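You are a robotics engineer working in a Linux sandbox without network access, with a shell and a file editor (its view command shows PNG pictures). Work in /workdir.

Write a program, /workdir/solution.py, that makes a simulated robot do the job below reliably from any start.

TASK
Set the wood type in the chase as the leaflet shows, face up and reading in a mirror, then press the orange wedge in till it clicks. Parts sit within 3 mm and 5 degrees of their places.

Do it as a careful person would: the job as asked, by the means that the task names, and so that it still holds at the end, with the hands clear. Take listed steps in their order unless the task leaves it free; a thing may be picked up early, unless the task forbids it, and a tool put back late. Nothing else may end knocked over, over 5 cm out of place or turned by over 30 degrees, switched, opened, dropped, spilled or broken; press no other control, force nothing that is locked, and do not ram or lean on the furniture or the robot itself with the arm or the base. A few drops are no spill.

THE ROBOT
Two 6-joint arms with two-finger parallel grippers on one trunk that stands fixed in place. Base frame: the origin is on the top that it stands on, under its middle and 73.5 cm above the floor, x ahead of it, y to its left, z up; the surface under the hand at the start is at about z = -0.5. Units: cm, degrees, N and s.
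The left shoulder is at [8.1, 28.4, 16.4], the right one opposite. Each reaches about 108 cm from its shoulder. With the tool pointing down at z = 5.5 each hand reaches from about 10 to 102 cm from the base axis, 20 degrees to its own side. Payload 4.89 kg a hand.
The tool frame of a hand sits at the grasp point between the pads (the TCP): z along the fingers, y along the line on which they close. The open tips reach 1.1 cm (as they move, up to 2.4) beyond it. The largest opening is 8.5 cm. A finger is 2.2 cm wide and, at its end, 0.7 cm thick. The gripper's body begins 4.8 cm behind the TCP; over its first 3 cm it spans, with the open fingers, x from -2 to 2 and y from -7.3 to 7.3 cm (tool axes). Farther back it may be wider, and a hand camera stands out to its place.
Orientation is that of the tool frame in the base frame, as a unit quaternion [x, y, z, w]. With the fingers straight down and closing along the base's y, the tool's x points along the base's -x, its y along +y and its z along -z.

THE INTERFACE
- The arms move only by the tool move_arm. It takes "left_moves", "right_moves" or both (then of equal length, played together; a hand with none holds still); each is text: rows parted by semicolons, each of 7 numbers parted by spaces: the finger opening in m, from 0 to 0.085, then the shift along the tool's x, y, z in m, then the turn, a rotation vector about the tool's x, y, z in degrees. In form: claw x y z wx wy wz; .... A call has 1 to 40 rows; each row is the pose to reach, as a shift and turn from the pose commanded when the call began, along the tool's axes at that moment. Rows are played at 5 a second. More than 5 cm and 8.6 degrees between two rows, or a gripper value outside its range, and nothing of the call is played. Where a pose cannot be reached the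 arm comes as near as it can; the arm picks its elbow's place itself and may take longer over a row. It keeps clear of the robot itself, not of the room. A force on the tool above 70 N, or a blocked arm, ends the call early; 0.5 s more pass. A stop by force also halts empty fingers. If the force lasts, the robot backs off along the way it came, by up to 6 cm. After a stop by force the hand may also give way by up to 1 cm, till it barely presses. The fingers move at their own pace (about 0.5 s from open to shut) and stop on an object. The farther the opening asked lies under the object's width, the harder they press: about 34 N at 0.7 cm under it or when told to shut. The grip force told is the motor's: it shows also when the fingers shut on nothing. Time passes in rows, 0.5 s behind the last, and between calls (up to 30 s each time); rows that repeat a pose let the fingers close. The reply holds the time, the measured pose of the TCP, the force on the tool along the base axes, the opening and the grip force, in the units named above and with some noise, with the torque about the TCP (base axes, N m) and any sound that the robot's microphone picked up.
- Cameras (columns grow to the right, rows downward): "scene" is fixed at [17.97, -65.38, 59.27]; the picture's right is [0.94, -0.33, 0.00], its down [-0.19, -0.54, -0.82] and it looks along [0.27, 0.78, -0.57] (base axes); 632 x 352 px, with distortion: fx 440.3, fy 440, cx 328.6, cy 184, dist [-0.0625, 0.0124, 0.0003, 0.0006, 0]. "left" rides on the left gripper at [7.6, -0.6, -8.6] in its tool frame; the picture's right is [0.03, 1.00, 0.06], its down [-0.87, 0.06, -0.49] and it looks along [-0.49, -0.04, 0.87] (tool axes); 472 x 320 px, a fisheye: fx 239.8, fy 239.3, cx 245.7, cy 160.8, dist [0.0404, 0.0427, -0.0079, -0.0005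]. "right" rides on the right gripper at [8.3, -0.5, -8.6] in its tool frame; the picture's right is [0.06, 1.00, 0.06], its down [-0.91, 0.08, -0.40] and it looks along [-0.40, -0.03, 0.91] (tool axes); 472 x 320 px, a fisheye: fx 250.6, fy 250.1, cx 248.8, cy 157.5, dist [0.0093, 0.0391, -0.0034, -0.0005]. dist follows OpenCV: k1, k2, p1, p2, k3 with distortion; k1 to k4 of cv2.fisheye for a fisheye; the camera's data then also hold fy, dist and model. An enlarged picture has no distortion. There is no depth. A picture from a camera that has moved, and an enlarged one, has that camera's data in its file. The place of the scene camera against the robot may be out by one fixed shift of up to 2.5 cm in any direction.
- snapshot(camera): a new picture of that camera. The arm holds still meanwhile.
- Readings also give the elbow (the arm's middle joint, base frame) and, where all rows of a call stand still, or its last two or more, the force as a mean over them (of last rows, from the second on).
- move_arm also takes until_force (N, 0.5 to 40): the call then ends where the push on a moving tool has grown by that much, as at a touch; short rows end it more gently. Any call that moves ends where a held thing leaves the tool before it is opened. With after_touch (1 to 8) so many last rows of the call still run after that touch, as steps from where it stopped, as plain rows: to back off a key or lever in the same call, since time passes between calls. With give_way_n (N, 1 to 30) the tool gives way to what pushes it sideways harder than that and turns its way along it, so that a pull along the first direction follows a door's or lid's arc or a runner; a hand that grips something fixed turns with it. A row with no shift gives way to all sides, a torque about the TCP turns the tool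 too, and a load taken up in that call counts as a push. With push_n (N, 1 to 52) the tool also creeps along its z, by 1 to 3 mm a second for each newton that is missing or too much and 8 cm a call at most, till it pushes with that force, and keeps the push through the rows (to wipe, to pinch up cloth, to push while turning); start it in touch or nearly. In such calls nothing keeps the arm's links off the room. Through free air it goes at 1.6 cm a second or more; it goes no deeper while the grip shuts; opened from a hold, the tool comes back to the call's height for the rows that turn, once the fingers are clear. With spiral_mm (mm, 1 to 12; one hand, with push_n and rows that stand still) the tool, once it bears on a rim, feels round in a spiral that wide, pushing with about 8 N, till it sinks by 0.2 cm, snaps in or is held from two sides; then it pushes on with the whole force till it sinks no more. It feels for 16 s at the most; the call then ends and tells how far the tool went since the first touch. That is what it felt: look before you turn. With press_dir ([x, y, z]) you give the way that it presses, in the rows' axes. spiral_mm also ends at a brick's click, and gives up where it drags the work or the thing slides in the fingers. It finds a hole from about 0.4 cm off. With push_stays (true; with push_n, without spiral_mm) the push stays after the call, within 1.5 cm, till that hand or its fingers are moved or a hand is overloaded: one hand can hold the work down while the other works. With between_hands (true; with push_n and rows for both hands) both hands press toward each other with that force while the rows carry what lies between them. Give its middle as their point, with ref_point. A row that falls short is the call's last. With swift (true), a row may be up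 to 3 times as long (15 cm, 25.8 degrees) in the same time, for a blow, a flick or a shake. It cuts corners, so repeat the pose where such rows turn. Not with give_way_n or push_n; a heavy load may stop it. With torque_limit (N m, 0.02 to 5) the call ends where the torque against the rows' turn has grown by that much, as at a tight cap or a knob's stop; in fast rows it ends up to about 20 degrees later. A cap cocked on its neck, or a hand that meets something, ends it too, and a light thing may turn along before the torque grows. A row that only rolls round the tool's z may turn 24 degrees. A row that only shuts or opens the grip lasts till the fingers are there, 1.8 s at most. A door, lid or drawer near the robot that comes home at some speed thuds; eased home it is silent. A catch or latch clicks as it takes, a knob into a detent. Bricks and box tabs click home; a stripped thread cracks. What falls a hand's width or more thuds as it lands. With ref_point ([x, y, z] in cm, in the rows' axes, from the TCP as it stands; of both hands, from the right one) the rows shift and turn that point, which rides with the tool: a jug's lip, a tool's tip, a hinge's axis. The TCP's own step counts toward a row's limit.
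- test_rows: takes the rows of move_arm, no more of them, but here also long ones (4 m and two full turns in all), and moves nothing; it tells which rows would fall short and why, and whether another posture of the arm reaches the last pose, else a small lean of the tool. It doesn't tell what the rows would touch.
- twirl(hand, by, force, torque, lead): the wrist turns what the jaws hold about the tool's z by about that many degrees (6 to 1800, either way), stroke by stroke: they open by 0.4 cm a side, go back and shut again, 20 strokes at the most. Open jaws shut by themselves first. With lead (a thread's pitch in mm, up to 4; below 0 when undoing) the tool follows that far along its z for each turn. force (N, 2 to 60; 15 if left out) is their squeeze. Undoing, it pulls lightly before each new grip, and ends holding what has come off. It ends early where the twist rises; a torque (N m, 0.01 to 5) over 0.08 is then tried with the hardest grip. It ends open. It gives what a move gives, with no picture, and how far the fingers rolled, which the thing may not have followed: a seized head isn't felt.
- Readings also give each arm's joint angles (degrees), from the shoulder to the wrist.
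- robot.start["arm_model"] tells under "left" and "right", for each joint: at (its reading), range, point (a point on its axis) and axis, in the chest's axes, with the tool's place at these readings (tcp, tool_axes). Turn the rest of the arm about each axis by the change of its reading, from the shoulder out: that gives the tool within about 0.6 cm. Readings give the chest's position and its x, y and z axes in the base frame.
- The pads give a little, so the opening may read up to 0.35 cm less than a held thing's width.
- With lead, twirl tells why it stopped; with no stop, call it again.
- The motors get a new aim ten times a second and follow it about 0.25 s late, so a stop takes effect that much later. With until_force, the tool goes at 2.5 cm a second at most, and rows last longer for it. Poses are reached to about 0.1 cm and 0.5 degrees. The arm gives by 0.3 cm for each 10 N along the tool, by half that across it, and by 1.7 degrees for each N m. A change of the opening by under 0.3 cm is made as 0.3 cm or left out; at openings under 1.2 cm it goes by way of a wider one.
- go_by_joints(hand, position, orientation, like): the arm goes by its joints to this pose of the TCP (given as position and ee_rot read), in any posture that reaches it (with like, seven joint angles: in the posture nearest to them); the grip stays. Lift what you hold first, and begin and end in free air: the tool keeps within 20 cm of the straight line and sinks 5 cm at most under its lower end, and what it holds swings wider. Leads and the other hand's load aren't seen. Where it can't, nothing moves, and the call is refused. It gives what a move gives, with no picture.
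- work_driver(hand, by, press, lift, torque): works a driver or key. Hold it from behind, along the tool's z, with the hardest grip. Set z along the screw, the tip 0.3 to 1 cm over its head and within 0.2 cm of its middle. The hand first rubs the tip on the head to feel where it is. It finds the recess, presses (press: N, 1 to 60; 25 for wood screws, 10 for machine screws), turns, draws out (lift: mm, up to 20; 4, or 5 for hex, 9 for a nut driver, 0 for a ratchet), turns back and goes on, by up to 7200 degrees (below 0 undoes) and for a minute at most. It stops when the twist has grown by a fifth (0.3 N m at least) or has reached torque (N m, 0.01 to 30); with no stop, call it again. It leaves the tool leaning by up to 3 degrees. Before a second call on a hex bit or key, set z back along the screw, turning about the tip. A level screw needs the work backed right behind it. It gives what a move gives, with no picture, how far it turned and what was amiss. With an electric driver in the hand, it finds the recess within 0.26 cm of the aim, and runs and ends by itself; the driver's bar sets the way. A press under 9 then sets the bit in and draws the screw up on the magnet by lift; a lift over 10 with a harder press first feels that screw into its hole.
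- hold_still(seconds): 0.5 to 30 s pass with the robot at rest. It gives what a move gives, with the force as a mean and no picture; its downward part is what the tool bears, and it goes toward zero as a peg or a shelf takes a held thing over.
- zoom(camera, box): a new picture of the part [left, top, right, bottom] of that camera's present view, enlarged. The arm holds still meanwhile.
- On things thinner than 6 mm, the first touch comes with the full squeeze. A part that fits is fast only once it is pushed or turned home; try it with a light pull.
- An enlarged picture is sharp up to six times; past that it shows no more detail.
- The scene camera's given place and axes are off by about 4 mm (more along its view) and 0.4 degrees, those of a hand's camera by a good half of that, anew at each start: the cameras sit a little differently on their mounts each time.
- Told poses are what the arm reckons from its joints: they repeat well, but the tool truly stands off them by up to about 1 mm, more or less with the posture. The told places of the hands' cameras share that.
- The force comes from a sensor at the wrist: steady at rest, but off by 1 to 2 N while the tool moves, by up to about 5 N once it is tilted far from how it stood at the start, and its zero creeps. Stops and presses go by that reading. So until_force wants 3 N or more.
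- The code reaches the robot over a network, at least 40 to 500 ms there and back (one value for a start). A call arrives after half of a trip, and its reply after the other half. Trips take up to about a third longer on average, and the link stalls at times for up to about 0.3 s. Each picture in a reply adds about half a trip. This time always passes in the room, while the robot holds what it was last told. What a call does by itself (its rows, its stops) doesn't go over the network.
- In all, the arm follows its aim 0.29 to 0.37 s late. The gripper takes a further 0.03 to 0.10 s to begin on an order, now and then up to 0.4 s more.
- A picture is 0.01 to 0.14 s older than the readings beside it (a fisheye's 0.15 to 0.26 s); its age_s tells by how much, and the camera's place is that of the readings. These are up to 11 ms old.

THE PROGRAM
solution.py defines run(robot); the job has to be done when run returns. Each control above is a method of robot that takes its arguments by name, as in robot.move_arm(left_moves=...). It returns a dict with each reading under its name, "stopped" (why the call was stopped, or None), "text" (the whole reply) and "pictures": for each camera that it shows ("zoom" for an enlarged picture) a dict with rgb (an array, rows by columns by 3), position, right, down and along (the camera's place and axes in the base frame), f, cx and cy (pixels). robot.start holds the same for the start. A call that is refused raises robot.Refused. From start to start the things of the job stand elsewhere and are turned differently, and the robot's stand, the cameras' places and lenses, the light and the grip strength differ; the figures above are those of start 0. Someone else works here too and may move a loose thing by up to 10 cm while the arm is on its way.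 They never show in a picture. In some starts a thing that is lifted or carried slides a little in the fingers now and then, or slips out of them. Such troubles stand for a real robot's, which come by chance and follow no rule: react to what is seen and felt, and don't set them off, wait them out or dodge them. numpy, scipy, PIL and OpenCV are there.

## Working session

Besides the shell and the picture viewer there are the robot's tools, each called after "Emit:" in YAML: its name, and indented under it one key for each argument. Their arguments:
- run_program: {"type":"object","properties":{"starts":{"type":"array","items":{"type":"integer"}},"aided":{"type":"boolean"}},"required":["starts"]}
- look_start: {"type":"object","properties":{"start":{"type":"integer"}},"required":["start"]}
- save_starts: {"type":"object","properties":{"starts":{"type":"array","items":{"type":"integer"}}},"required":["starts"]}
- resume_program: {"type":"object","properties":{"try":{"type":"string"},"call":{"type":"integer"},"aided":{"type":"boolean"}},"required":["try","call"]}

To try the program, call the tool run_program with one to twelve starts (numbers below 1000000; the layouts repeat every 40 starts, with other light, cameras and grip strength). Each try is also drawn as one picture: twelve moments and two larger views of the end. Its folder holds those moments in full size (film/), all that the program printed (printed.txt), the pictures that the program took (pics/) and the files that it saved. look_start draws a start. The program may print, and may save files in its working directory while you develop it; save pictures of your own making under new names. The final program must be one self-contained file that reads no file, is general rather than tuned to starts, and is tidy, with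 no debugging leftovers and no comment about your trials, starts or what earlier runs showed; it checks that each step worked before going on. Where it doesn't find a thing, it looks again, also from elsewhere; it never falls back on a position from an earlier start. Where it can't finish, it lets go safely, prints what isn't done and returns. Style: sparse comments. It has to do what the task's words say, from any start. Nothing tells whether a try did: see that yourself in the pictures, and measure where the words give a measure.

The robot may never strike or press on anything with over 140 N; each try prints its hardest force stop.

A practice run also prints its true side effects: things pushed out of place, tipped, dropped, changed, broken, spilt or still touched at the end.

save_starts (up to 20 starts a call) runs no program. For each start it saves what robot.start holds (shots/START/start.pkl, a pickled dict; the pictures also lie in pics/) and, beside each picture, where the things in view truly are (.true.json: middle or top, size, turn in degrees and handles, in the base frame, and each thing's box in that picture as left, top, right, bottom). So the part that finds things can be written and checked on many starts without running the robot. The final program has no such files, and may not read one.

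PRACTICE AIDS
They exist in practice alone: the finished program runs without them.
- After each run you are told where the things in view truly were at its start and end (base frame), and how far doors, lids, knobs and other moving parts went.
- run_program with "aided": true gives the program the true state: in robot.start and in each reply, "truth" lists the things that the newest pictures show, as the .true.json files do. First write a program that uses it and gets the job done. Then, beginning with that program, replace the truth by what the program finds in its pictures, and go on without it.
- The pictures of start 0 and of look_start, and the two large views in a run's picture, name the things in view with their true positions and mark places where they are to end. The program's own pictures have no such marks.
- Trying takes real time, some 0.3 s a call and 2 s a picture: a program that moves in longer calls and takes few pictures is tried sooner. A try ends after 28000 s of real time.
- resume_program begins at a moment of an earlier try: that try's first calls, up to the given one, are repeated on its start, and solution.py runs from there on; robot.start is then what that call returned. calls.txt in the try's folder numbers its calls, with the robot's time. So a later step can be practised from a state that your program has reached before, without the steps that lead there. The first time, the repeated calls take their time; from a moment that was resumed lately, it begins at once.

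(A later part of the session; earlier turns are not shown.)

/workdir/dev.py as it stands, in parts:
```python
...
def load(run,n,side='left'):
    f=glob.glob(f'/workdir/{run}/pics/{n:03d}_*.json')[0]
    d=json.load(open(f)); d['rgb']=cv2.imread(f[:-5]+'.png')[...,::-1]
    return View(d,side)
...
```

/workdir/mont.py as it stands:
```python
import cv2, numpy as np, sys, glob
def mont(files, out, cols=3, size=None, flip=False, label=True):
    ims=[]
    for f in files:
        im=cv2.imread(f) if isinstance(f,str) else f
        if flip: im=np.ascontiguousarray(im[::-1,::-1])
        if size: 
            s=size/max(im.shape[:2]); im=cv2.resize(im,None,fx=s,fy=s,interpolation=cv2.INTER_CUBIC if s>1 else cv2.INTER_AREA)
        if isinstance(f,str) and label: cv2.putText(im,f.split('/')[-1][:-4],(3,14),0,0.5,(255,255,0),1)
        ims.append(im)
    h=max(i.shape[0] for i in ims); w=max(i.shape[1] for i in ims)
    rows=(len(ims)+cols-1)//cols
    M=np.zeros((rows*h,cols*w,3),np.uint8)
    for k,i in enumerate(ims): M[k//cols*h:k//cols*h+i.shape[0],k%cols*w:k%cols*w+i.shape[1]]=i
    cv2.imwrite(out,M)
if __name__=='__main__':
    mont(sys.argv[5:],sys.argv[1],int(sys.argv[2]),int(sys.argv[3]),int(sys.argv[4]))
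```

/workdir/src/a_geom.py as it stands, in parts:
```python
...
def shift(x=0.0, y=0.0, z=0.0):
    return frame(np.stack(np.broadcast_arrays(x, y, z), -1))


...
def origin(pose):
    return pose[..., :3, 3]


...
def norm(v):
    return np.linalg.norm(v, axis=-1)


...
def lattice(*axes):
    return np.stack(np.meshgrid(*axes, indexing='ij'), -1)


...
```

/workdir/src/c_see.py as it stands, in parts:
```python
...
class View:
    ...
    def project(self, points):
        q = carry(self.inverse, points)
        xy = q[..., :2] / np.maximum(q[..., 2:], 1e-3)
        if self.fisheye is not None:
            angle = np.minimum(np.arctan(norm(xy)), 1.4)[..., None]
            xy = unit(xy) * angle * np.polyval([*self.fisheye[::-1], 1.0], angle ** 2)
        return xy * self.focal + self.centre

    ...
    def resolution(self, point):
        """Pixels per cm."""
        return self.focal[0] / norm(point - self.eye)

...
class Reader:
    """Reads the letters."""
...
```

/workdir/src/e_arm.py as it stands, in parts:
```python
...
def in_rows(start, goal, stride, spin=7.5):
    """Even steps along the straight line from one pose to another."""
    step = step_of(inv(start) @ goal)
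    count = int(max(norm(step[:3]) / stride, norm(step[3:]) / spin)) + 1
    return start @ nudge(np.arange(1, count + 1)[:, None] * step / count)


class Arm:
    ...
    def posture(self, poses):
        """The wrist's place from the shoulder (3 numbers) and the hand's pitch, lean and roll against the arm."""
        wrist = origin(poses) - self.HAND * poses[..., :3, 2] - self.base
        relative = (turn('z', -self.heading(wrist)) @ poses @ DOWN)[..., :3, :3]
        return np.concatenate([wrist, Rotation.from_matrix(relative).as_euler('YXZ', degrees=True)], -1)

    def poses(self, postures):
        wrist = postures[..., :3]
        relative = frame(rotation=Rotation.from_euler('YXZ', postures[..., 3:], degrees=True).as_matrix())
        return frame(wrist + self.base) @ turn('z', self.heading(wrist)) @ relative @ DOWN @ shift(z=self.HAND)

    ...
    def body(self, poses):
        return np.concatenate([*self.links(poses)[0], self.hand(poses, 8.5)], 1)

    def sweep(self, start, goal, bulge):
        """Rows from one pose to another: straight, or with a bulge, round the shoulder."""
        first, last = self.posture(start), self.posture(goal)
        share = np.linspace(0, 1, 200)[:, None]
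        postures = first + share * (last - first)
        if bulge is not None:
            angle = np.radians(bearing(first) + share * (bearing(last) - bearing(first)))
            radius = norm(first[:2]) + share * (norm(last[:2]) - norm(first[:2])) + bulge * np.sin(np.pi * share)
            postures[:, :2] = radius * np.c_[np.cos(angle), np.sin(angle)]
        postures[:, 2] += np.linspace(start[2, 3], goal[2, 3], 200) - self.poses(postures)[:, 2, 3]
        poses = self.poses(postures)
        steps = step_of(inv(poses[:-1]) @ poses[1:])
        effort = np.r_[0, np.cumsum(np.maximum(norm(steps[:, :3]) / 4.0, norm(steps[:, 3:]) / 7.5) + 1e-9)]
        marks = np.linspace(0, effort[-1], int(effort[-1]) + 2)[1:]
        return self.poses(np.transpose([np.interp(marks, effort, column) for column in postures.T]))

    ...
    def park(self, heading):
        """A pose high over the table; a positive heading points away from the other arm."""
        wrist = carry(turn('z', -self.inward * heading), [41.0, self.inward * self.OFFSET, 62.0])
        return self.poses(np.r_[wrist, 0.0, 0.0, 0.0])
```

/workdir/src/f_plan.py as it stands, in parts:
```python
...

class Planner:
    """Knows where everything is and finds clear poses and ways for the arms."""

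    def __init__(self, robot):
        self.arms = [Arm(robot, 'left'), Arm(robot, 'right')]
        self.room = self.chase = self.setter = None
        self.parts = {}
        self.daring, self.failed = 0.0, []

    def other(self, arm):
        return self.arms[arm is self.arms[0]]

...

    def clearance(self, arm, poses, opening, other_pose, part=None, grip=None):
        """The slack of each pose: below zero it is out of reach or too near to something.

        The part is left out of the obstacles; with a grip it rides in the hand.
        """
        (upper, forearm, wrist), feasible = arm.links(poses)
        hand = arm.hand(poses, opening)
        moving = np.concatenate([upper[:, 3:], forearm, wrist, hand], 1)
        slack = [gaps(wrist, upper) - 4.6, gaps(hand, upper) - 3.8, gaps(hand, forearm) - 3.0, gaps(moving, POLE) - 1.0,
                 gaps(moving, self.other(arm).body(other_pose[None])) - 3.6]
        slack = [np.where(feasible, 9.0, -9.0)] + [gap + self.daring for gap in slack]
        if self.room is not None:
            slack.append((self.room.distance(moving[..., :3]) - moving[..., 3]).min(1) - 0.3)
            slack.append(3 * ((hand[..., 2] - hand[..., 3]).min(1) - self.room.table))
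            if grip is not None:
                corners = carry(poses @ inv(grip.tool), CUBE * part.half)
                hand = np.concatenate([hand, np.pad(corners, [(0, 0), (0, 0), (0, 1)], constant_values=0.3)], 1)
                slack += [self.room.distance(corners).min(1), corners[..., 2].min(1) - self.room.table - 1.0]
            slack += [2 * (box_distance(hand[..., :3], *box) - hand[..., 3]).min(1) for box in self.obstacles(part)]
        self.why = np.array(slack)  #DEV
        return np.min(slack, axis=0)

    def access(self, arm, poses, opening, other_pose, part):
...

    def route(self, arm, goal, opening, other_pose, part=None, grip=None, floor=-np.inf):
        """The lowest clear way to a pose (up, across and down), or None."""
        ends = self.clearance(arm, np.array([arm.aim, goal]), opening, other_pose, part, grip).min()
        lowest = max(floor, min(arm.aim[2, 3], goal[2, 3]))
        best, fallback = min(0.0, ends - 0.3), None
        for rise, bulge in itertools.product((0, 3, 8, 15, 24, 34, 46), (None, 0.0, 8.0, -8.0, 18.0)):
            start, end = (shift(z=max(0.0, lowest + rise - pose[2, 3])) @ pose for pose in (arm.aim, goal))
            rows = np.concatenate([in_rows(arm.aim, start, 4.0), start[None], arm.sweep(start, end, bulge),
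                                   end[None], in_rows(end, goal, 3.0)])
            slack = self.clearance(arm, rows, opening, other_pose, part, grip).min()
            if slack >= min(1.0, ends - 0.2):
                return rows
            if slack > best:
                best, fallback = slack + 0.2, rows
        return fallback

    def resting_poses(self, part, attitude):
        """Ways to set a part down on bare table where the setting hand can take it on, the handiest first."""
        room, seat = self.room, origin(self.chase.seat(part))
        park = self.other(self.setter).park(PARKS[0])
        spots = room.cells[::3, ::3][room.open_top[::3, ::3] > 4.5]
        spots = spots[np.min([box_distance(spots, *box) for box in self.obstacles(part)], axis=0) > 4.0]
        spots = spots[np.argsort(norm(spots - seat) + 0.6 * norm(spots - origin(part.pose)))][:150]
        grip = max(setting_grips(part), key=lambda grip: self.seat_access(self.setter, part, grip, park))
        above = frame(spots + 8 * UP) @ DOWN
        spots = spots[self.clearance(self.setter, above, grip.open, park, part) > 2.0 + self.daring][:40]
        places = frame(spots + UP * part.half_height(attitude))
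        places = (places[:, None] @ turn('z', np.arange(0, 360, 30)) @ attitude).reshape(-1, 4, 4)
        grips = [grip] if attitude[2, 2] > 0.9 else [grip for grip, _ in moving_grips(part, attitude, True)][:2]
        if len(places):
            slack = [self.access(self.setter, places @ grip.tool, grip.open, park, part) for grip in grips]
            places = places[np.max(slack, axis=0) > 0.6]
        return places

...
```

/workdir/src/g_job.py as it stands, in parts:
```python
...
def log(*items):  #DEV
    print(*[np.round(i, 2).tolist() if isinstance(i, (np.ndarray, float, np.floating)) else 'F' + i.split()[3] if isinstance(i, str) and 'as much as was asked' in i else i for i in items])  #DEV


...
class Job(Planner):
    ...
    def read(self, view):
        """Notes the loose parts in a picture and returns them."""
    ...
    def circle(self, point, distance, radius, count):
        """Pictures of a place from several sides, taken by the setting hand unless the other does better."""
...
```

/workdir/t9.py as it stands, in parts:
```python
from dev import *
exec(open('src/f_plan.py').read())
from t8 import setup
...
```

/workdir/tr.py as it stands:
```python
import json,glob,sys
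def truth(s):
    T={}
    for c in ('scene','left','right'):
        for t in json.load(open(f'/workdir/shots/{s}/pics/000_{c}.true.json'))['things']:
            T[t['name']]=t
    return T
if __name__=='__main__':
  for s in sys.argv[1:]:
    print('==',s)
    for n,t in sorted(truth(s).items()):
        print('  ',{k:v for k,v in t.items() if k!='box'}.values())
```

```bash
cd /workdir; cat dev.py; ls runs | tail -20; for s in 3 7; do echo == $s; ls runs/017_start$s; cut -c1-260 runs/017_start$s/printed.txt | head -40; done
```

```text
import glob,pickle,time,sys,json
exec(''.join(open(f).read() for f in sorted(glob.glob('/workdir/src/[a-e]_*.py'))))
from tr import truth
from mont import mont
def tool_of(r,side): return frame(r[side+'_position'],Rotation.from_quat(r[side+'_ee_rot']).as_matrix())
def survey(s):
    st,D=pickle.load(open(f'/workdir/runs/010_start{s}/survey.pkl','rb'))
    W=[View(r['pictures'][side],side) for side,r in D if 'zoom' not in r['pictures']]
    Z=[View(r['pictures']['zoom'],side) for side,r in D if 'zoom' in r['pictures']]
    return st,W,Z
def tparts(s):
    o={}
    for n,t in truth(s%40).items():
        k={'heart type block':'heart','lock wedge':'wedge'}.get(n) or (n.split()[1].upper() if n.startswith('letter') else None)
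        if k: o[k]=t
    return o
SURV=(41,42,44,45,46,50,53,57,63,65,71,78)
def draw(view,items,size=None):
    im=np.ascontiguousarray(np.clip(view.rgb,0,255).astype(np.uint8)[...,::-1])
    for pts in items:
        for u in view.project(pts): cv2.circle(im,tuple(np.round(np.clip(u,-999,999)*16).astype(int)),14,(255,255,0),-1,cv2.LINE_AA,4)
    return im

def tchase(s):
    T=tparts(s); sc=np.mean([T[n]['size'][1]+T[n]['size'][0] for n in LINE if n in T])/np.mean([3+WIDTHS[n] for n in LINE if n in T])
    table=np.mean([T[n]['foot_top_z'][0] for n in LINE if n in T])
    return Chase(shift(30,0,table+RIM_HEIGHT*sc),sc)
np.set_printoptions(legacy='1.25',suppress=True,precision=3,linewidth=170)
def load(run,n,side='left'):
    f=glob.glob(f'/workdir/{run}/pics/{n:03d}_*.json')[0]
    d=json.load(open(f)); d['rgb']=cv2.imread(f[:-5]+'.png')[...,::-1]
    return View(d,side)
def big(view,items,centre,radius,size=520,gain=1.0):
    r=radius*view.resolution(centre); c=view.project(centre); k=size/2/r
    M=np.array([[k,0,size/2-k*c[0]],[0,k,size/2-k*c[1]]])
    im=cv2.warpAffine(np.clip(view.rgb*gain,0,255).astype(np.uint8)[...,::-1],M,(size,size),flags=cv2.INTER_CUBIC)
    for pts,col in zip(items,((255,255,0),(255,0,255),(0,255,255))):
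        for u in view.project(pts): cv2.circle(im,tuple(np.round(np.clip((u-c)*k+size/2,-999,999)*16).astype(int)),22,col,-1,cv2.LINE_AA,4)
    return im
def calib(run):
    l=[l for l in open(f'/workdir/{run}/printed.txt') if l.startswith('calibrated')][0]
    import re
    x=[float(t) for t in re.findall(r'-?\d+\.?\d*',l)]
    return l.split()[1],Chase(shift(*x[2:5])@turn('z',x[5]),(x[4]-x[7])/RIM_HEIGHT if len(l.split()[8])<5 and 0 else x[6]),nudge(x[8:14])
010_start44
010_start45
010_start46
010_start50
010_start53
010_start57
010_start63
010_start65
010_start71
010_start78
011_start0
012_start0
013_start38
014_start0
015_start0
016_start10
016_start3
016_start7
017_start3
017_start7
== 3
01_route.pkl
02_examine.pkl
03_route.pkl
04_route.pkl
05_route.pkl
06_route.pkl
07_route.pkl
08_route.pkl
09_route.pkl
10_route.pkl
11_route.pkl
12_route.pkl
13_route.pkl
14_route.pkl
calls.txt
film
film.png
pics
printed.txt
solution.py
chase left 0.57 0.38 [48.76, -4.33, 1.32] 1.08
chase left 0.71 1.0 [20.07, 4.76, 1.29] 1.0
arrow -61.18
seen {'U': (0.84, 29.7, 31.0), 'H': (0.82, 35.7, 11.2), 'T': (0.88, 21.0, -17.2), 'K': (0.8, 10.3, 19.3), 'E': (0.76, 25.3, 36.0), 'O': (0.88, 25.9, -12.1), 'heart': (0.95, 3.4, -22.2), 'Y': (0.86, 29.2, 8.6), 'A': (0.83, 28.8, -4.2), 'N': (0.83, 9.6, -10.4)}
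touch 0.24 [0.2, 0.5, 0.9] vision 0.19
arrow 434.05
calibrated right 6 0.93 [20.17, 4.94, 1.23] -80.06 0.9941 table -0.56 [-0.03, 0.36, 0.01, -0.27, -0.04, -0.26] 2 [-0.06, 0.19, 0.0, -0.06, 0.45, -0.71]
seen {'T': (0.88, 21.8, -17.3), 'U': (0.84, 29.9, 31.1), 'H': (0.82, 36.2, 11.2), 'N': (0.81, 11.0, -10.6), 'K': (0.81, 10.7, 19.3), 'E': (0.77, 25.5, 36.2), 'heart': (0.94, 3.9, -22.4), 'O': (0.88, 26.4, -12.3), 'A': (0.85, 29.3, -4.3), 'Y': (0.88, 29.7, 8.5)
wedge lumps [[15.17, -2.06, 0.69], [-8.33, -31.06, 0.69]]
NOROUTE right [15.13, 2.47, 9.07] [11.27, -4.32, 9.12]
 circle right [15.17, -2.06, 0.69] 21.0 4 3
 examine wedge [15.17, -2.06, 0.69] 0.8 [15.07, -2.16, 0.25] up [-1.0, -0.01, 0.03]
T right seat at [21.82, -17.29, 0.44] tilt 0.0 dare 0.0 t 136.2
 confirm 0.97 0.81 1.0 [0.92, 0.11, 0.03, 0.09, -0.33, -2.43]
 pick None [-0.01, -0.03, -0.03] w 3.0 2.98 56.8 [-0.7, 0.1, 1.1]
 hold 0.93 [0.04, -0.02, -0.04, -0.16, 0.04, -0.14] w 3.0
 hover [-0.74, -0.09, 1.29]
 down None [-0.77, -0.02, 0.17] [-0.4, -0.2, -0.4] [0.01, -0.08, 0.0]
 slide F10 [0.05, -0.02, 0.16] [-0.2, 1.2, -0.5]
 floor F5 [0.04, -0.01, -0.04] [-0.7, 0.2, 0.3]
 confirm 0.85 0.85 1.0 [-0.04, -0.01, 0.04, -0.11, -0.11, -0.14]
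H right seat at [36.22, 11.25, 0.4] tilt 0.0 dare 0.0 t 176.2
 confirm 0.9 0.84 1.0 [0.43, 0.17, 0.04, 0.0, -0.27, -0.64]
 pick None [-0.04, -0.07, -0.05] w 3.0 2.98 61.2 [-0.4, 0.0, 0.5]
 hold 0.91 [0.0, -0.06, 0.03, -0.05, 0.02, 0.19] w 3.0
 hover [-0.65, 0.03, 1.34]
 down None [-0.68, 0.03, 0.19] [-0.8, 0.1, 0.0] [-0.06, -0.15, -0.01]
 slide F9 [0.01, 0.0, 0.2] [-0.1, 1.0, -0.5]
 floor F5 [0.01, 0.02, 0.02] [-0.6, 0.1, 0.2]
 confirm 0.81 0.83 1.0 [-0.06, 0.02, 0.05, -0.04, 0.25, -0.03]
A right seat at [29.34, -4.29, 0.44] tilt 0.0 dare 0.0 t 215.8
 confirm 0.98 0.82 1.0 [-0.02, -0.05, 0.06, -0.03, -0.15, 1.66]
 pick None [0.01, -0.04, 0.07] w 3.0 2.98 61.3 [0.0, -0.5, -0.1]
 hold 0.87 [0.02, -0.02, -0.02, 0.01, 0.0, 0.09] w 3.0
 hover [-0.69, 0.04, 1.32]
 down None [-0.72, 0.03, 0.21] [0.0, 0.1, 0.2] [-0.03, -0.01, -0.01]
 slide F9 [0.01, 0.05, 0.19] [-1.0, 1.3, 0.0]
 floor F5 [-0.02, 0.02, 0.01] [-0.5, 0.3, 0.1]
 confirm 0.93 0.83 1.0 [-0.07, 0.02, 0.03, -0.04, -0.45, -0.15]
N right seat at [11.05, -10.64, 0.39] tilt 0.0 dare 0.0 t 247.4
== 7
01_search.pkl
02_route.pkl
03_search.pkl
04_examine.pkl
calls.txt
film
film.png
pics
printed.txt
solution.py
chase left 0.76 1.0 [27.49, 3.04, 1.29] 0.97
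arrow -34.54
seen {'heart': (0.88, 38.4, -16.9), 'K': (0.81, 20.3, -0.5), 'O': (0.85, 46.5, 23.0), 'E': (0.82, 35.9, 26.7), 'T': (0.81, 35.9, 39.9), 'U': (0.8, 46.4, 32.9), 'A': (0.89, 39.0, -10.2), 'L': (0.87, 34.5, -22.5), 'Y': (0.86, 20.9, 10.2), 'H': (0.82, 42.5, 6.2),
touch 0.16 [0.2, 0.3, 0.7] vision 0.37
arrow 226.24
calibrated left 6 0.92 [27.55, 2.57, 1.14] -86.77 0.9850 table -0.63 [-0.19, -0.02, -0.23, -0.37, -0.04, 0.11] 4 [0.14, 0.19, -0.11, 0.05, 0.05, -0.01]
seen {'K': (0.82, 20.3, -0.9), 'O': (0.82, 46.8, 22.7), 'T': (0.84, 36.2, 39.8), 'U': (0.84, 46.8, 32.6), 'A': (0.89, 39.2, -9.9), 'heart': (0.89, 38.5, -17.6), 'E': (0.78, 36.0, 26.5), 'Y': (0.87, 20.9, 10.5), 'L': (0.86, 34.7, -22.4), 'H': (0.82, 42.7, 6.5),
wedge lumps []
search wedge None
 circle left [11.99, 29.74, 1.14] 32.0 3 3
NOROUTE left [23.16, 22.73, 17.65] [22.19, -29.59, 20.74]
 circle left [15.15, -26.17, 1.14] 32.0 3 2
 circle left [23.75, -14.37, 0.37] 21.0 4 4
 examine wedge [23.75, -14.37, 0.37] 0.72 [23.49, -13.27, 0.22] up [-1.0, -0.01, -0.01]
T left seat at [36.22, 39.79, 0.44] tilt 0.0 dare 0.0 t 163.9
SHORT right None [45.05, -26.81, 54.1] [48.02, -32.22, 54.22] t hand out of reach, approached as far as the arm can: row 8 (row 8: the arm would meet the other arm; short by 2.6 cm and 3.0 degrees)
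right joints allow a turn about the tool's z of: [170.0, -170.0]
chest position: [0.01, -0.0, 16.42]
chest axes: [[1.0, 0.0, 0.0], [0.0, 1.0, 0.0], [0.0, 0.0, 1.0]]
TROUBLE the right arm did not get through
T left seat at [36.22, 39.79, 0.44] tilt 0.0 dare 0.0 t 163.9
SHORT right None [45.04, -26.78, 54.1] [48.02, -32.22, 54.22] t hand out of reach, approached as far as the arm can: row 3 (row 3: the arm would meet the other arm; short by 3.1 cm and 4.0 degrees)
right joints allow a turn about the tool's z of: [170.0, -170.0]
chest position: [0.01, -0.0, 16.42]
chest axes: [[1.0, 0.0, 0.0], [0.0, 1.0, 0.0], [0.0, 0.0, 1.0]]
TROUBLE the right arm did not get through
T left seat at [36.22, 39.79, 0.44] tilt 0.0 dare 0.0 t 163.9
SHORT right None [45.04, -26.78, 54.1] [48.02, -32.22, 54.22] t hand out of reach, approached as far as the arm can: row 3 (row 3: the arm would meet the other arm; short by 3.1 cm and 4.0 degrees)
right joints allow a turn about the tool's z of: [170.0, -170.0]
chest position: [0.01, -0.0, 16.42]
chest axes: [[1.0, 0.0, 0.0], [0.0, 1.0, 0.0], [0.0, 0.0, 1.0]]
TROUBLE the right arm did not get through
T left seat at [36.22, 39.79, 0.44] tilt 0.0 dare 0.0 t 163.9
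SHORT right None [45.04, -26.78, 54.1] [48.02, -32.22, 54.22] t hand out of reach, approached as far as the arm can: row 3 (row 3: the arm would meet the other arm; short by 3.1 cm and 4.0 degrees)
right joints allow a turn about the tool's z of: [170.0, -170.0]
chest position: [0.01, -0.0, 16.42]
chest axes: [[1.0, 0.0, 0.0], [0.0, 1.0, 0.0], [0.0, 0.0, 1.0]]
TROUBLE the right arm did not get through
T left seat at [36.22, 39.79, 0.44] tilt 0.0 dare 0.0 t 163.9
SHORT right None [45.04, -26.78, 54.1] [48.02, -32.22, 54.22] t hand out of reach, approached as far as the arm can: row 3 (row 3: the arm would meet the other arm; short by 3.1 cm and 4.0 degrees)
```

View /workdir/start0/pics/000_scene.png

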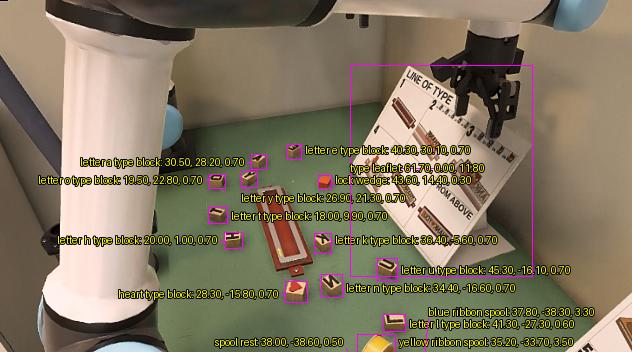

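```bash
cd /workdir && mkdir -p keep/017_3 keep/017_7 && cp runs/017_start3/0[1-3]*.pkl keep/017_3/ && cp runs/017_start7/*.pkl keep/017_7/ && cat > off.py <<'EOF'
import glob,pickle,time,sys,json
exec(''.join(open(f).read() for f in sorted(glob.glob('/workdir/src/[a-z]_*.py'))))
from tr import truth
from mont import mont
np.set_printoptions(legacy='1.25',suppress=True,precision=2,linewidth=170)
def mk(cls,d):
    o=cls.__new__(cls); o.__dict__.update(d); return o
def unview(d):
    v=mk(View,d); v.rgb=cv2.imdecode(d['rgb'],1).astype(np.float32); return v
def state(path):
    s=pickle.load(open(path,'rb'))
    j=mk(Job,dict(failed=[],wide_views=[],tiles=[],cleared=[],daring=s['daring']))
    j.chase=s['chase'] and mk(Chase,s['chase'])
    j.reader=j.chase and Reader(j.chase)
    j.arms=[mk(Arm,a) for a in s['arms']]
    for a in j.arms: a.lens=unview(a.lens)
    j.setter=s['setter'] and j.arms[s['setter']=='right']
    j.parts={n:mk(Part,p) for n,p in s['parts'].items()}
    j.room=r=s['room'] and mk(Room,s['room'])
    if r:
        r.cells = lattice(r.CORNER[0] + np.arange(130), r.CORNER[1] + np.arange(220), [r.table])[:, :, 0]
        r.field = ndimage.distance_transform_edt(np.arange(1, 46) > r.heights[..., None])
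    s['views']=[unview(v) for v in s['views']]
    if s.get('grip'): s['grip']=mk(Grip,s['grip'])
    return j,s
def draw(view,items,size=None):
    im=np.ascontiguousarray(np.clip(view.rgb,0,255).astype(np.uint8)[...,::-1])
    for pts in items:
        for u in view.project(pts): cv2.circle(im,tuple(np.round(np.clip(u,-999,999)*16).astype(int)),14,(255,255,0),-1,cv2.LINE_AA,4)
    return im
def big(view,items,centre,radius,size=520,gain=1.0):
    r=radius*view.resolution(centre); c=view.project(centre); k=size/2/r
    M=np.array([[k,0,size/2-k*c[0]],[0,k,size/2-k*c[1]]])
    im=cv2.warpAffine(np.clip(view.rgb*gain,0,255).astype(np.uint8)[...,::-1],M,(size,size),flags=cv2.INTER_CUBIC)
    for pts,col in zip(items,((255,255,0),(255,0,255),(0,255,255))):
        for u in view.project(pts): cv2.circle(im,tuple(np.round(np.clip((u-c)*k+size/2,-999,999)*16).astype(int)),22,col,-1,cv2.LINE_AA,4)
    return im
def tparts(s):
    o={}
    for n,t in truth(s%40).items():
        k={'heart type block':'heart','lock wedge':'wedge'}.get(n) or (n.split()[1].upper() if n.startswith('letter') else None)
        if k: o[k]=t
    return o
EOF
cat mont.py tr.py; cat > t20.py <<'EOF'
from off import *
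for f in ('keep/017_3/01_route.pkl','keep/017_3/03_route.pkl','keep/017_7/02_route.pkl'):
    j,s=state(f)
    arm=j.arms[s['side']=='right']; o=j.other(arm)
    print(f,'daring',j.daring,'post',arm.posture(arm.aim),arm.posture(s['goal']),'other',origin(o.aim))
    j.clearance(arm,np.array([arm.aim,s['goal']]),s['opening'],o.aim); print(j.why[:8].T)
    for rise in (0,3,8,15,24,34,46):
        P=shift(z=rise)@np.array([arm.aim,s['goal']])
        j.clearance(arm,P,s['opening'],o.aim); print(rise,j.why[:8].T.ravel())
EOF
python3 t20.py
```

```text
import cv2, numpy as np, sys, glob
def mont(files, out, cols=3, size=None, flip=False, label=True):
    ims=[]
    for f in files:
        im=cv2.imread(f) if isinstance(f,str) else f
        if flip: im=np.ascontiguousarray(im[::-1,::-1])
        if size: 
            s=size/max(im.shape[:2]); im=cv2.resize(im,None,fx=s,fy=s,interpolation=cv2.INTER_CUBIC if s>1 else cv2.INTER_AREA)
        if isinstance(f,str) and label: cv2.putText(im,f.split('/')[-1][:-4],(3,14),0,0.5,(255,255,0),1)
        ims.append(im)
    h=max(i.shape[0] for i in ims); w=max(i.shape[1] for i in ims)
    rows=(len(ims)+cols-1)//cols
    M=np.zeros((rows*h,cols*w,3),np.uint8)
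    for k,i in enumerate(ims): M[k//cols*h:k//cols*h+i.shape[0],k%cols*w:k%cols*w+i.shape[1]]=i
    cv2.imwrite(out,M)
if __name__=='__main__':
    mont(sys.argv[5:],sys.argv[1],int(sys.argv[2]),int(sys.argv[3]),int(sys.argv[4]))
import json,glob,sys
def truth(s):
    T={}
    for c in ('scene','left','right'):
        for t in json.load(open(f'/workdir/shots/{s}/pics/000_{c}.true.json'))['things']:
            T[t['name']]=t
    return T
if __name__=='__main__':
  for s in sys.argv[1:]:
    print('==',s)
    for n,t in sorted(truth(s).items()):
        print('  ',{k:v for k,v in t.items() if k!='box'}.values())
keep/017_3/01_route.pkl daring 0.0 post [   9.     44.48   16.88   -0.16   -0.28 -151.38] [  5.28  37.69  16.93   0.     0.   -31.41] other [34.8   9.89 54.19]
[[ 9.   17.76 28.07  6.47  2.92 12.76  6.78 25.42]
 [ 9.   13.18 16.57  6.5   1.76 18.96  6.66 25.63]]
0 [ 9.   17.76 28.07  6.47  2.92 12.76  6.78 25.42  9.   13.18 16.57  6.5   1.76 18.96  6.66 25.63]
3 [ 9.   18.73 28.37  6.47  2.86 13.28  9.23 34.42  9.   14.5  17.03  6.5   1.96 18.99  9.17 34.63]
8 [ 9.   20.21 29.03  6.47  2.86 11.85 13.78 49.42  9.   16.66 18.43  6.5   1.96 17.06 13.76 49.63]
15 [ 9.   22.46 30.27  6.47  2.92  9.36 20.45 70.42  9.   19.87 21.36  6.5   1.76 14.77 20.45 70.63]
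24 [ 9.   24.55 31.99  6.47  3.    7.53 20.45 97.42  9.   23.25 24.35  6.5   1.8  13.3  20.45 97.63]
34 [  9.    24.6   32.6    6.47   3.     6.76  20.45 127.42   9.    24.6   26.71   6.5    1.8   11.99  20.45 127.63]
46 [  9.    24.6   28.92   6.47   2.82   4.38  20.45 163.42   9.    24.6   25.32   6.5    1.8   11.97  20.45 163.63]
keep/017_3/03_route.pkl daring 0.0 post [  14.34   46.12   17.17    0.11    0.01 -137.21] [-3.49 27.81 15.45 12.95 -7.64 30.04] other [48.   32.21 54.19]
[[ 9.   19.52 31.27  6.5   6.29  7.06 19.61 22.87]
 [ 9.    7.15  2.95  5.57  4.75 28.87 20.8  19.76]]
0 [ 9.   19.52 31.27  6.5   6.29  7.06 19.61 22.87  9.    7.15  2.95  5.57  4.75 28.87 20.8  19.76]
3 [ 9.   20.23 31.36  6.5   6.3   7.77 20.17 31.87  9.    9.01  3.99  5.57  4.81 28.93 20.8  28.76]
8 [ 9.   21.62 31.81  6.5   6.3   8.97 20.17 46.87  9.   12.36  6.67  5.57  4.81 28.81 20.8  43.76]
15 [ 9.   23.37 32.76  6.5   6.29  9.19 20.17 67.87  9.   16.78  7.96  5.57  4.75 28.79 20.8  64.76]
24 [ 9.   24.6  33.85  6.5   6.41  9.64 20.17 94.87  9.   21.62 12.36  5.57  4.87 28.62 20.8  91.76]
34 [  9.    24.6   33.71   6.5    6.41   9.94  20.17 124.87   9.    24.6   17.56   4.64   4.87  29.57  20.8  121.76]
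46 [  9.    24.6   29.14   6.5    6.23  11.21  20.17 160.87   9.    24.6   20.11   3.26   4.7   30.98  20.8  157.76]
keep/017_7/02_route.pkl daring 0.0 post [ 33.95 -19.24  18.65  43.55  -6.62  67.02] [  16.18  -71.59   28.52    0.      0.   -143.26] other [34.82 -9.9  54.22]
[[ 9.   18.82  6.44  7.08 16.47 23.46  5.07 42.95]
 [ 9.   24.6  37.29  6.5   4.94  1.07  7.64 60.73]]
0 [ 9.   18.82  6.44  7.08 16.47 23.46  5.07 42.95  9.   24.6  37.29  6.5   4.94  1.07  7.64 60.73]
3 [ 9.   19.89  7.36  7.08 16.47 22.42  4.77 51.95  9.   24.6  36.98  6.5   5.29 -1.05  7.64 69.73]
8 [ 9.   21.8   9.    7.08 16.47 20.91  4.42 66.95  9.   24.6  36.32  6.5   5.49 -3.65  7.64 84.73]
15 [  9.    23.92  10.79   7.08  16.47  17.89   4.23  87.95   9.    24.6   34.05   6.5    4.67  -5.62   7.64 105.73]
24 [  9.    24.6   12.26   7.08  16.47  14.58   4.42 114.95  -9.    24.6   27.79   6.5    0.18  -9.     7.64 132.73]
34 [  9.    24.6   11.72   6.93  16.47  13.5    5.18 144.95  -9.    31.07  29.65   6.5    0.21  -9.34   7.64 162.73]
46 [  9.    23.18   5.48   4.66  16.47  16.33   7.25 180.95  -9.    39.95  35.     6.5    1.98  -8.42   7.64 198.73]
```

View /workdir/runs/017_start7/film.png

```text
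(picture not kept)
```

```bash
cd /workdir && cat > t21.py <<'EOF'
from off import *
j,s=state('keep/017_7/04_examine.pkl')
L,R=j.arms
print(origin(L.aim),L.posture(L.aim))
A=L.body(L.aim[None])[0]
for h in (5,15,20,25,27,28,30,35):
    P=R.park(h); B=R.body(P[None])[0]
    G=norm(A[:,None,:3]-B[None,:,:3])-A[:,None,3]-B[None,:,3]
    i,k=np.unravel_index(G.argmin(),G.shape)
    print(h,origin(P),G.min().round(2),i,k,A[i],B[k], len(A))
t=time.time()
for k in range(20): j.clearance(L,np.array([L.aim]*20),8.5,R.aim)
print((time.time()-t)/20)
t=time.time()
j.clearance(L,np.array([L.aim]*2000),8.5,R.aim)
print((time.time()-t))
t=time.time()
for k in range(20): L.sweep(L.aim,L.park(5),None)
print((time.time()-t)/20)
EOF
python3 t21.py; sed -n 40,80p runs/017_start3/printed.txt | cut -c1-200 | tail -22 | head -8
```

```text
[ 19.53 -17.48   8.59] [ 13.58 -59.51  16.37   0.13  -0.09  94.37]
5 [ 48.02 -32.22  54.22] -0.64 48 4 [ 12.53 -21.53  18.8    2.6 ] [  7.32 -27.06  16.42   6.  ] 51
15 [ 49.08 -39.67  54.22] -1.64 48 4 [ 12.53 -21.53  18.8    2.6 ] [  9.89 -27.51  16.42   6.  ] 51
20 [ 49.12 -43.43  54.22] -1.66 48 4 [ 12.53 -21.53  18.8    2.6 ] [ 11.14 -27.9   16.42   6.  ] 51
25 [ 48.83 -47.18  54.22] -1.32 48 4 [ 12.53 -21.53  18.8    2.6 ] [ 12.35 -28.41  16.42   6.  ] 51
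27 [ 48.62 -48.67  54.22] -1.1 48 4 [ 12.53 -21.53  18.8    2.6 ] [ 12.82 -28.63  16.42   6.  ] 51
28 [ 48.5  -49.42  54.22] -0.98 48 4 [ 12.53 -21.53  18.8    2.6 ] [ 13.05 -28.76  16.42   6.  ] 51
30 [ 48.22 -50.9   54.22] -0.69 48 4 [ 12.53 -21.53  18.8    2.6 ] [ 13.51 -29.01  16.42   6.  ] 51
35 [ 47.28 -54.54  54.22] 0.17 48 4 [ 12.53 -21.53  18.8    2.6 ] [ 14.61 -29.71  16.42   6.  ] 51
0.004290056228637695
0.4464573860168457
0.0012488603591918946
NOROUTE right [20.3, 4.07, 9.36] [3.54, -20.37, 8.46]
TROUBLE no clear way for the right arm
heart right [18.0, -16.0, 0.49] at [3.88, -22.42, 0.72] tilt 15.0 dare 0.0 t 331.2
NOROUTE right [20.3, 4.07, 9.36] [3.54, -20.37, 8.46]
TROUBLE no clear way for the right arm
heart right [18.0, -16.0, 0.49] at [3.88, -22.42, 0.72] tilt 15.0 dare 0.0 t 331.2
NOROUTE right [20.3, 4.07, 9.36] [3.54, -20.37, 8.46]
TROUBLE no clear way for the right arm
```

```bash
cd /workdir && python3 - <<'EOF'
import re
p='src/f_plan.py'; s=open(p).read()
s=s.replace('''    def clearance(self, arm, poses, opening, other_pose, part=None, grip=None):
        """The slack of each pose: below zero it is out of reach or too near to something.
''','''    def slacks(self, arm, poses, opening, other_pose, part=None, grip=None):
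        """The slack of each pose (columns) against its reach and each obstacle (rows); below zero it is too near.
''')
s=s.replace('''        self.why = np.array(slack)  #DEV
        return np.min(slack, axis=0)
''','''        return np.array(slack)

    def clearance(self, *situation):
        return self.slacks(*situation).min(0)
''')
a=s.index('    def route('); b=s.index('    def resting_poses')
s=s[:a]+'''    def route(self, arm, goal, opening, other_pose, part=None, grip=None, floor=-np.inf):
        """The lowest clear way to a pose (up, across and down), else a detour, else None."""
        def is_clear(rows):
            return rows[:, 2, 3].min() > lowest - 0.5 and np.all(self.slacks(arm, rows, *situation).T >= needed)

        situation = opening, other_pose, part, grip
        first, last = self.slacks(arm, np.array([arm.aim, goal]), *situation).T
        needed = np.minimum(1.0, np.minimum(first, np.maximum(last, 0.0)) - 0.4)
        lowest = min(arm.aim[2, 3], goal[2, 3])
        if not is_clear(goal[None]):
            return None
        for rise, bulge in itertools.product((0, 3, 8, 15, 24, 34), (None, 0.0, 8.0, -8.0, 18.0)):
            start, end = (shift(z=max(0.0, max(floor, lowest) + rise - pose[2, 3])) @ pose for pose in (arm.aim, goal))
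            rows = np.concatenate([in_rows(arm.aim, start, 4.0), start[None], arm.sweep(start, end, bulge),
                                   end[None], in_rows(end, goal, 3.0)])
            if is_clear(rows):
                return rows
        return detour(arm, goal, is_clear)

'''+s[b:]
s=s.replace('''class Planner:
''','''def detour(arm, goal, is_clear):
    """Grows random ways from the hand and from the goal till two of them meet. Returns the rows, or None."""
    random = np.random.default_rng(0)
    spread = np.array([10.0, 10.0, 8.0, 14.0, 14.0, 60.0])
    trees = [[arm.aim]], [[goal]]
    for attempt in range(1500):
        own, opposite = trees[attempt % 2], trees[1 - attempt % 2]
        way = own[int(len(own) * random.random() ** 2)]
        posture = arm.posture(way[-1]) + spread * random.normal(0, random.uniform(0.2, 1.2), 6)
        via = arm.poses(posture * [1, 1, 1, 0.7, 0.7, 1])
        if is_clear(arm.sweep(way[-1], via)):
            own.append(way + [via])
            ends = arm.posture(np.array([way[-1] for way in opposite]))
            stops = own[-1] + opposite[np.argmin(norm((ends - arm.posture(via)) / spread))][::-1]
            if is_clear(arm.sweep(via, stops[len(own[-1])])):
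                stops = stops[::-1] if attempt % 2 else stops
                return np.concatenate([[*arm.sweep(a, b), b] for a, b in zip(stops, stops[1:])])
    return None


class Planner:
''')
open(p,'w').write(s)
p='src/e_arm.py'; s=open(p).read()
s=s.replace("def sweep(self, start, goal, bulge):","def sweep(self, start, goal, bulge=None):")
s=re.sub(r"            if self.reply.get\('sound'\).*#DEV\n","            odd = {k: v for k, v in self.reply.items() if not k.startswith(('left', 'right', 'chest', 'text', 'pict', 'stop', 'time'))}  #DEV\n            if odd or (self.reply['stopped'] and 'as much as was asked' not in self.reply['stopped']) or 'out of reach' in self.reply['text']: log('  !', self.reply['stopped'], odd, [l for l in self.reply['text'].splitlines() if 'out of reach' in l])  #DEV\n",s)
open(p,'w').write(s)
p='src/g_job.py'; s=open(p).read()
s=s.replace("else i for i in items])  #DEV","else i for i in items], file=open('log.txt', 'a'), flush=True)  #DEV")
open(p,'w').write(s)
EOF
cat > t20.py <<'EOF'
from off import *
for f in ('keep/017_3/01_route.pkl','keep/017_3/03_route.pkl','keep/017_7/02_route.pkl'):
    j,s=state(f)
    arm=j.arms[s['side']=='right']; o=j.other(arm)
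    t=time.time()
    r=j.route(arm,s['goal'],s['opening'],o.aim)
    print(f,time.time()-t,r is not None and (len(r),r[:,2,3].max(),np.abs(arm.posture(r)[:,3:]).max(0)))
EOF
python3 t20.py; ./build.sh
```

```text
keep/017_3/01_route.pkl 0.27233147621154785 (22, 9.828860902663312, array([  6.53,  13.24, 146.46]))
keep/017_3/03_route.pkl 0.314805269241333 (30, 10.108231488635909, array([ 12.95,  13.03, 132.31]))
keep/017_7/02_route.pkl 0.4790186882019043 (56, 23.49205062951939, array([ 42.39,   5.48, 143.26]))
1514 solution.py
```

Emit:
run_program:
  starts: [3,7]

```text
start 3: the program ran to its end; ended at 662 s after 306 calls; force stops 0; side effects: none; picture: runs/018_start3/film.png
truly, at the start (base frame, cm): letter t type block middle [21.1, -16.9, 0.6], turned 141.0 degrees; letter h type block middle [35.9, 11.4, 0.6], turned 135.0 degrees; letter a type block middle [29.4, -4.4, 0.6], turned 16.0 degrees; letter n type block middle [10.3, -10.6, 0.6], turned -163.0 degrees; letter k type block middle [10.5, 19.5, 0.6], turned -121.0 degrees; letter y type block middle [29.7, 8.5, 0.6], turned -78.0 degrees; letter o type block middle [26.4, -12.3, 0.6], turned -158.0 degrees; letter u type block middle [29.9, 31.2, 0.6], turned -86.0 degrees; lock wedge middle [15.1, -2.1, 0.3], turned 94.0 degrees; type leaflet middle [52.3, 5.3, 12.2], turned -81.0 degrees; letter e type block middle [25.5, 36.2, 0.7], turned -69.0 degrees; letter l type block middle [36.1, -23.4, 0.4], turned -63.0 degrees
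truly, at the end (base frame, cm): letter t type block middle [21.9, -4.8, 1.4], turned -80.0 degrees; letter h type block middle [21.6, -2.7, 1.4], turned -80.0 degrees; letter a type block middle [21.2, -0.5, 1.4], turned -80.0 degrees; letter n type block middle [20.8, 1.7, 1.4], turned 100.0 degrees; letter k type block middle [20.4, 3.9, 1.4], turned -80.0 degrees; heart type block middle [20.0, 6.3, 1.4], turned -80.0 degrees; letter y type block middle [19.6, 8.6, 1.4], turned -80.0 degrees; letter o type block middle [19.2, 10.8, 1.4], turned 100.0 degrees; letter u type block middle [18.8, 13.0, 1.4], turned -81.0 degrees; lock wedge middle [18.5, 14.9, 1.4], turned 100.0 degrees; letter e type block middle [25.5, 36.2, 0.7], turned -69.0 degrees; type leaflet middle [52.3, 5.3, 12.2], turned -81.0 degrees; letter l type block middle [36.1, -23.4, 0.4], turned -63.0 degrees

start 7: the program ran to its end; ended at 1941 s after 778 calls; force stops 0; side effects: none; picture: runs/018_start7/film.png
truly, at the start (base frame, cm): letter t type block middle [36.2, 39.8, 0.5], turned -76.0 degrees; letter h type block middle [42.7, 6.4, 0.5], turned -145.0 degrees; letter a type block middle [39.3, -9.9, 0.5], turned -161.0 degrees; letter n type block middle [33.8, 11.5, 0.5], turned -31.0 degrees; letter k type block middle [20.3, -0.9, 0.5], turned 48.0 degrees; heart type block middle [38.5, -17.5, 0.5], turned 141.0 degrees; letter y type block middle [21.0, 10.5, 0.5], turned -5.0 degrees; letter o type block middle [46.7, 22.7, 0.5], turned 142.0 degrees; letter u type block middle [46.6, 32.6, 0.5], turned -150.0 degrees; lock wedge middle [23.4, -13.2, 0.2], turned -97.0 degrees; type leaflet middle [57.6, -2.5, 12.6], turned -87.0 degrees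; letter e type block middle [36.1, 26.4, 0.5], turned -119.0 degrees; letter l type block middle [34.7, -22.5, 0.5], turned -126.0 degrees; yellow ribbon spool middle [44.4, -36.1, 2.7], turned 64.0 degrees
truly, at the end (base frame, cm): letter t type block middle [28.1, -7.2, 1.3], turned -87.0 degrees; letter h type block middle [28.0, -5.2, 1.3], turned 93.0 degrees; letter a type block middle [27.8, -2.9, 1.3], turned -87.0 degrees; letter n type block middle [27.7, -0.7, 1.3], turned -87.0 degrees; letter k type block middle [27.6, 1.5, 1.3], turned -87.0 degrees; heart type block middle [27.4, 3.9, 1.3], turned -87.0 degrees; letter y type block middle [27.3, 6.2, 1.3], turned -87.0 degrees; letter o type block middle [27.2, 8.4, 1.3], turned 93.0 degrees; letter u type block middle [27.1, 10.6, 1.3], turned -87.0 degrees; lock wedge middle [23.4, -13.2, 0.2], turned -97.0 degrees; letter l type block middle [34.7, -22.5, 0.5], turned -126.0 degrees; dispenser cheek middle [24.3, -39.2, 3.3], turned -3.0 degrees; slotted rack middle [27.0, -39.4, 0.2], turned -93.0 degrees; dispenser cheek middle [29.7, -39.5, 3.3], turned -3.0 degrees; type leaflet middle [57.6, -2.5, 12.6], turned -87.0 degrees; yellow ribbon spool middle [44.4, -36.1, 2.7], turned 64.0 degrees
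Not done: the wedge block could not be set: it was lost again and again
```

```bash
cd /workdir && sed -n '/^heart/,/^Y /p;/^wedge [lr][ei]/,$p' runs/018_start3/log.txt | cut -c1-220; echo; sed -n '/^wedge [lr][ei]/,$p' runs/018_start7/log.txt | cut -c1-220 | head -24; ls runs/018_start7
```

```text
heart right [18.0, -16.0, 0.51] at [3.9, -22.41, 0.73] tilt 15.0 dare 0.0 t 340.1
 confirm 1.0 0.94 1.0 [0.17, 0.09, -0.04, -0.3, -0.03, -0.64]
 pick None [-0.01, -0.04, -0.01] w 2.68 2.69 61.6 [-0.2, -0.8, -0.2]
 hold 0.94 [-0.06, -0.04, -0.13, 0.63, -0.05, 0.04] w 2.68
 put F7 [-0.03, -0.02, 0.09, -0.2, -0.06, 0.03] [0.0, -0.8, 0.1]
heart right seat at [18.0, -16.0, 0.51] tilt 0.0 dare 0.0 t 373.2
 confirm 0.99 0.89 1.0 [0.01, -0.02, 0.05, -0.02, -0.51, -0.08]
 pick None [-0.02, 0.02, -0.01] w 3.0 2.99 61.0 [0.0, 0.0, -0.3]
 hold 0.94 [-0.02, 0.02, 0.06, -0.03, -0.11, 0.02] w 3.0
 hover [-0.66, -0.01, 1.32]
 down None [-0.73, 0.02, 0.16] [-0.5, 0.4, -0.1] [-0.08, -0.06, -0.01]
 slide F10 [-0.01, 0.01, 0.19] [-0.3, 2.3, -0.7]
 floor F3 [-0.04, 0.01, 0.1] [-0.5, 1.0, -0.1]
 confirm 0.9 0.88 0.5699999928474426 [-0.11, -0.02, 0.04, -0.05, -0.21, -0.05]
Y right seat at [29.75, 8.53, 0.58] tilt 0.0 dare 0.0 t 409.1
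wedge left [33.0, -1.0, 0.61] at [15.06, -2.12, 0.3] tilt 45.4 dare 0.0 t 345.9
 confirm 0.85 None 1.0 [0.01, -0.08, 0.01, 0.65, 0.17, 0.08]
 pick None [-0.05, -0.05, -0.04] w 3.0 2.99 58.2 [1.3, -0.6, 0.8]
 hold 1.0 [0.15, 0.02, 0.01, 0.1, -13.22, 0.01] w 3.0
 put F5 [0.04, 0.02, 0.51, 0.02, -0.2, 0.15] [-0.9, -2.6, 4.2]
wedge right seat at [33.0, -1.0, 0.61] tilt 0.0 dare 0.0 t 509.1
 confirm 0.03 None 0.0 [-0.54, -0.11, 0.0, -0.01, 0.02, 5.61]
LOST wedge [33.0, -1.0, 0.61]
search wedge [33.0, -1.0, 0.61]
 circle right [33.0, -1.0, 0.46] 32.0 3 3
 circle right [31.2, 4.8, 0.46] 21.0 4 4
 examine wedge [31.2, 4.8, 0.46] 0.95 [30.98, 4.75, 0.6] up [-0.02, -0.0, 1.0]
wedge right seat at [30.98, 4.75, 0.6] tilt 1.39 dare 0.0 t 604.6
 confirm 1.0 None 1.0 [0.02, 0.0, -0.01, 0.04, 0.36, 0.06]
 pick None [0.04, 0.03, -0.06] w 3.0 2.99 57.9 [0.2, 0.3, 0.3]
 hold 0.88 [-0.13, -0.04, -0.18, -0.04, -1.83, -0.1] w 3.0
 hover [0.01, -0.0, 1.35]
 down None [-0.01, 0.03, 0.2] [-0.6, 1.9, -0.3] [-0.03, -0.04, -0.02]
 floor F5 [-0.01, 0.01, -0.06] [-0.4, 1.2, 0.4]
 confirm 1.0 None 0.9200000166893005 [-0.1, -0.01, 0.04, -0.01, 0.36, -0.04]
press touch F13 [-0.05, -0.1, -0.06] [0.2, -0.1, 1.0]
press [-0.05, -0.11, -0.05] [0.0, -0.5, 4.8] {'stopped': None, 'time_s': 643.0}
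press [-0.06, -0.12, -0.04] [-1.0, -1.8, 7.5] {'stopped': None, 'time_s': 644.4}
  ! None {'heard': 'snap'} []
press [-0.08, -0.09, 0.05] [-1.6, -3.6, 10.9] {'stopped': None, 'time_s': 645.7, 'heard': 'snap'}
press [-0.08, -0.1, 0.06] [-1.5, -4.6, 15.2] {'stopped': None, 'time_s': 647.1}
press [-0.09, -0.1, 0.06] [-2.2, -4.6, 18.1] {'stopped': None, 'time_s': 648.5}
press [-0.1, -0.1, 0.06] [-2.9, -6.6, 22.8] {'stopped': None, 'time_s': 649.8}
press [-0.1, -0.1, 0.06] [-3.5, -8.0, 27.9] {'stopped': None, 'time_s': 651.2}
press [-0.1, -0.1, 0.06] [-3.2, -8.8, 30.2] {'stopped': None, 'time_s': 652.5}
press [-0.11, -0.1, 0.07] [-4.2, -9.7, 35.5] {'stopped': None, 'time_s': 653.9}
press [-0.11, -0.1, 0.07] [-5.0, -11.3, 40.4] {'stopped': None, 'time_s': 655.3}
press [-0.1, -0.1, 0.07] [-4.7, -8.8, 42.0] {'stopped': None, 'time_s': 656.6}
press [-0.11, -0.1, 0.07] [-5.4, -12.6, 47.0] {'stopped': None, 'time_s': 658.0}

wedge left [36.0, 8.0, 0.5] at [23.49, -13.24, 0.2] tilt 43.02 dare 0.0 t 693.7
 confirm 0.85 None 0.03999999910593033 [0.03, 0.02, -0.02, 0.4, 0.65, 0.05]
LOST wedge [23.49, -13.24, 0.2]
search wedge [23.49, -13.24, 0.2]
 circle left [23.49, -13.24, 0.37] 32.0 3 3
 circle left [14.13, -8.2, 1.14] 32.0 3 3
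 circle left [25.93, 1.6, 4.37] 21.0 4 4
 examine wedge [25.93, 1.6, 4.37] 0.22 [27.98, 3.61, 3.33] up [0.22, 0.6, -0.77]
 circle left [22.73, -13.2, 0.37] 21.0 4 4
 examine wedge [22.73, -13.2, 0.37] 0.81 [23.47, -13.27, 0.19] up [-1.0, -0.0, 0.01]
wedge left [36.0, 8.0, 0.5] at [23.47, -13.27, 0.19] tilt 44.66 dare 0.0 t 803.6
 confirm 0.85 None 0.05000000074505806 [0.02, 0.01, -0.01, 0.13, 0.1, -0.03]
LOST wedge [23.47, -13.27, 0.19]
search wedge [23.47, -13.27, 0.19]
 circle left [23.47, -13.27, 0.37] 32.0 3 3
 circle left [14.13, -8.2, 1.14] 32.0 3 3
 circle left [25.93, 1.6, 4.37] 21.0 4 4
 examine wedge [25.93, 1.6, 4.37] 0.24 [27.61, 3.19, 2.93] up [0.85, -0.0, 0.52]
 circle left [22.73, -13.2, 0.37] 21.0 4 4
 examine wedge [22.73, -13.2, 0.37] 0.85 [23.47, -13.26, 0.18] up [1.0, 0.0, 0.0]
wedge left [36.0, 8.0, 0.5] at [23.47, -13.26, 0.18] tilt 44.77 dare 0.0 t 916.1
 confirm 0.85 None 0.09000000357627869 [-0.02, -0.01, -0.0, -0.1, -0.07, -0.03]
LOST wedge [23.47, -13.26, 0.18]
search wedge [23.47, -13.26, 0.18]
01_search.pkl
02_search.pkl
03_examine.pkl
04_search.pkl
05_search.pkl
06_examine.pkl
07_search.pkl
08_search.pkl
09_examine.pkl
10_examine.pkl
11_search.pkl
12_search.pkl
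13_examine.pkl
14_examine.pkl
15_search.pkl
16_search.pkl
17_examine.pkl
18_examine.pkl
19_search.pkl
20_search.pkl
21_examine.pkl
22_examine.pkl
23_search.pkl
24_search.pkl
25_examine.pkl
26_examine.pkl
27_search.pkl
28_search.pkl
29_examine.pkl
30_examine.pkl
31_search.pkl
32_search.pkl
33_examine.pkl
34_examine.pkl
35_search.pkl
36_search.pkl
37_examine.pkl
38_examine.pkl
39_search.pkl
40_search.pkl
41_examine.pkl
42_examine.pkl
43_search.pkl
44_search.pkl
45_examine.pkl
46_examine.pkl
47_search.pkl
48_search.pkl
49_examine.pkl
50_examine.pkl
calls.txt
film
film.png
log.txt
pics
printed.txt
solution.py
```

View /workdir/runs/018_start3/film.png

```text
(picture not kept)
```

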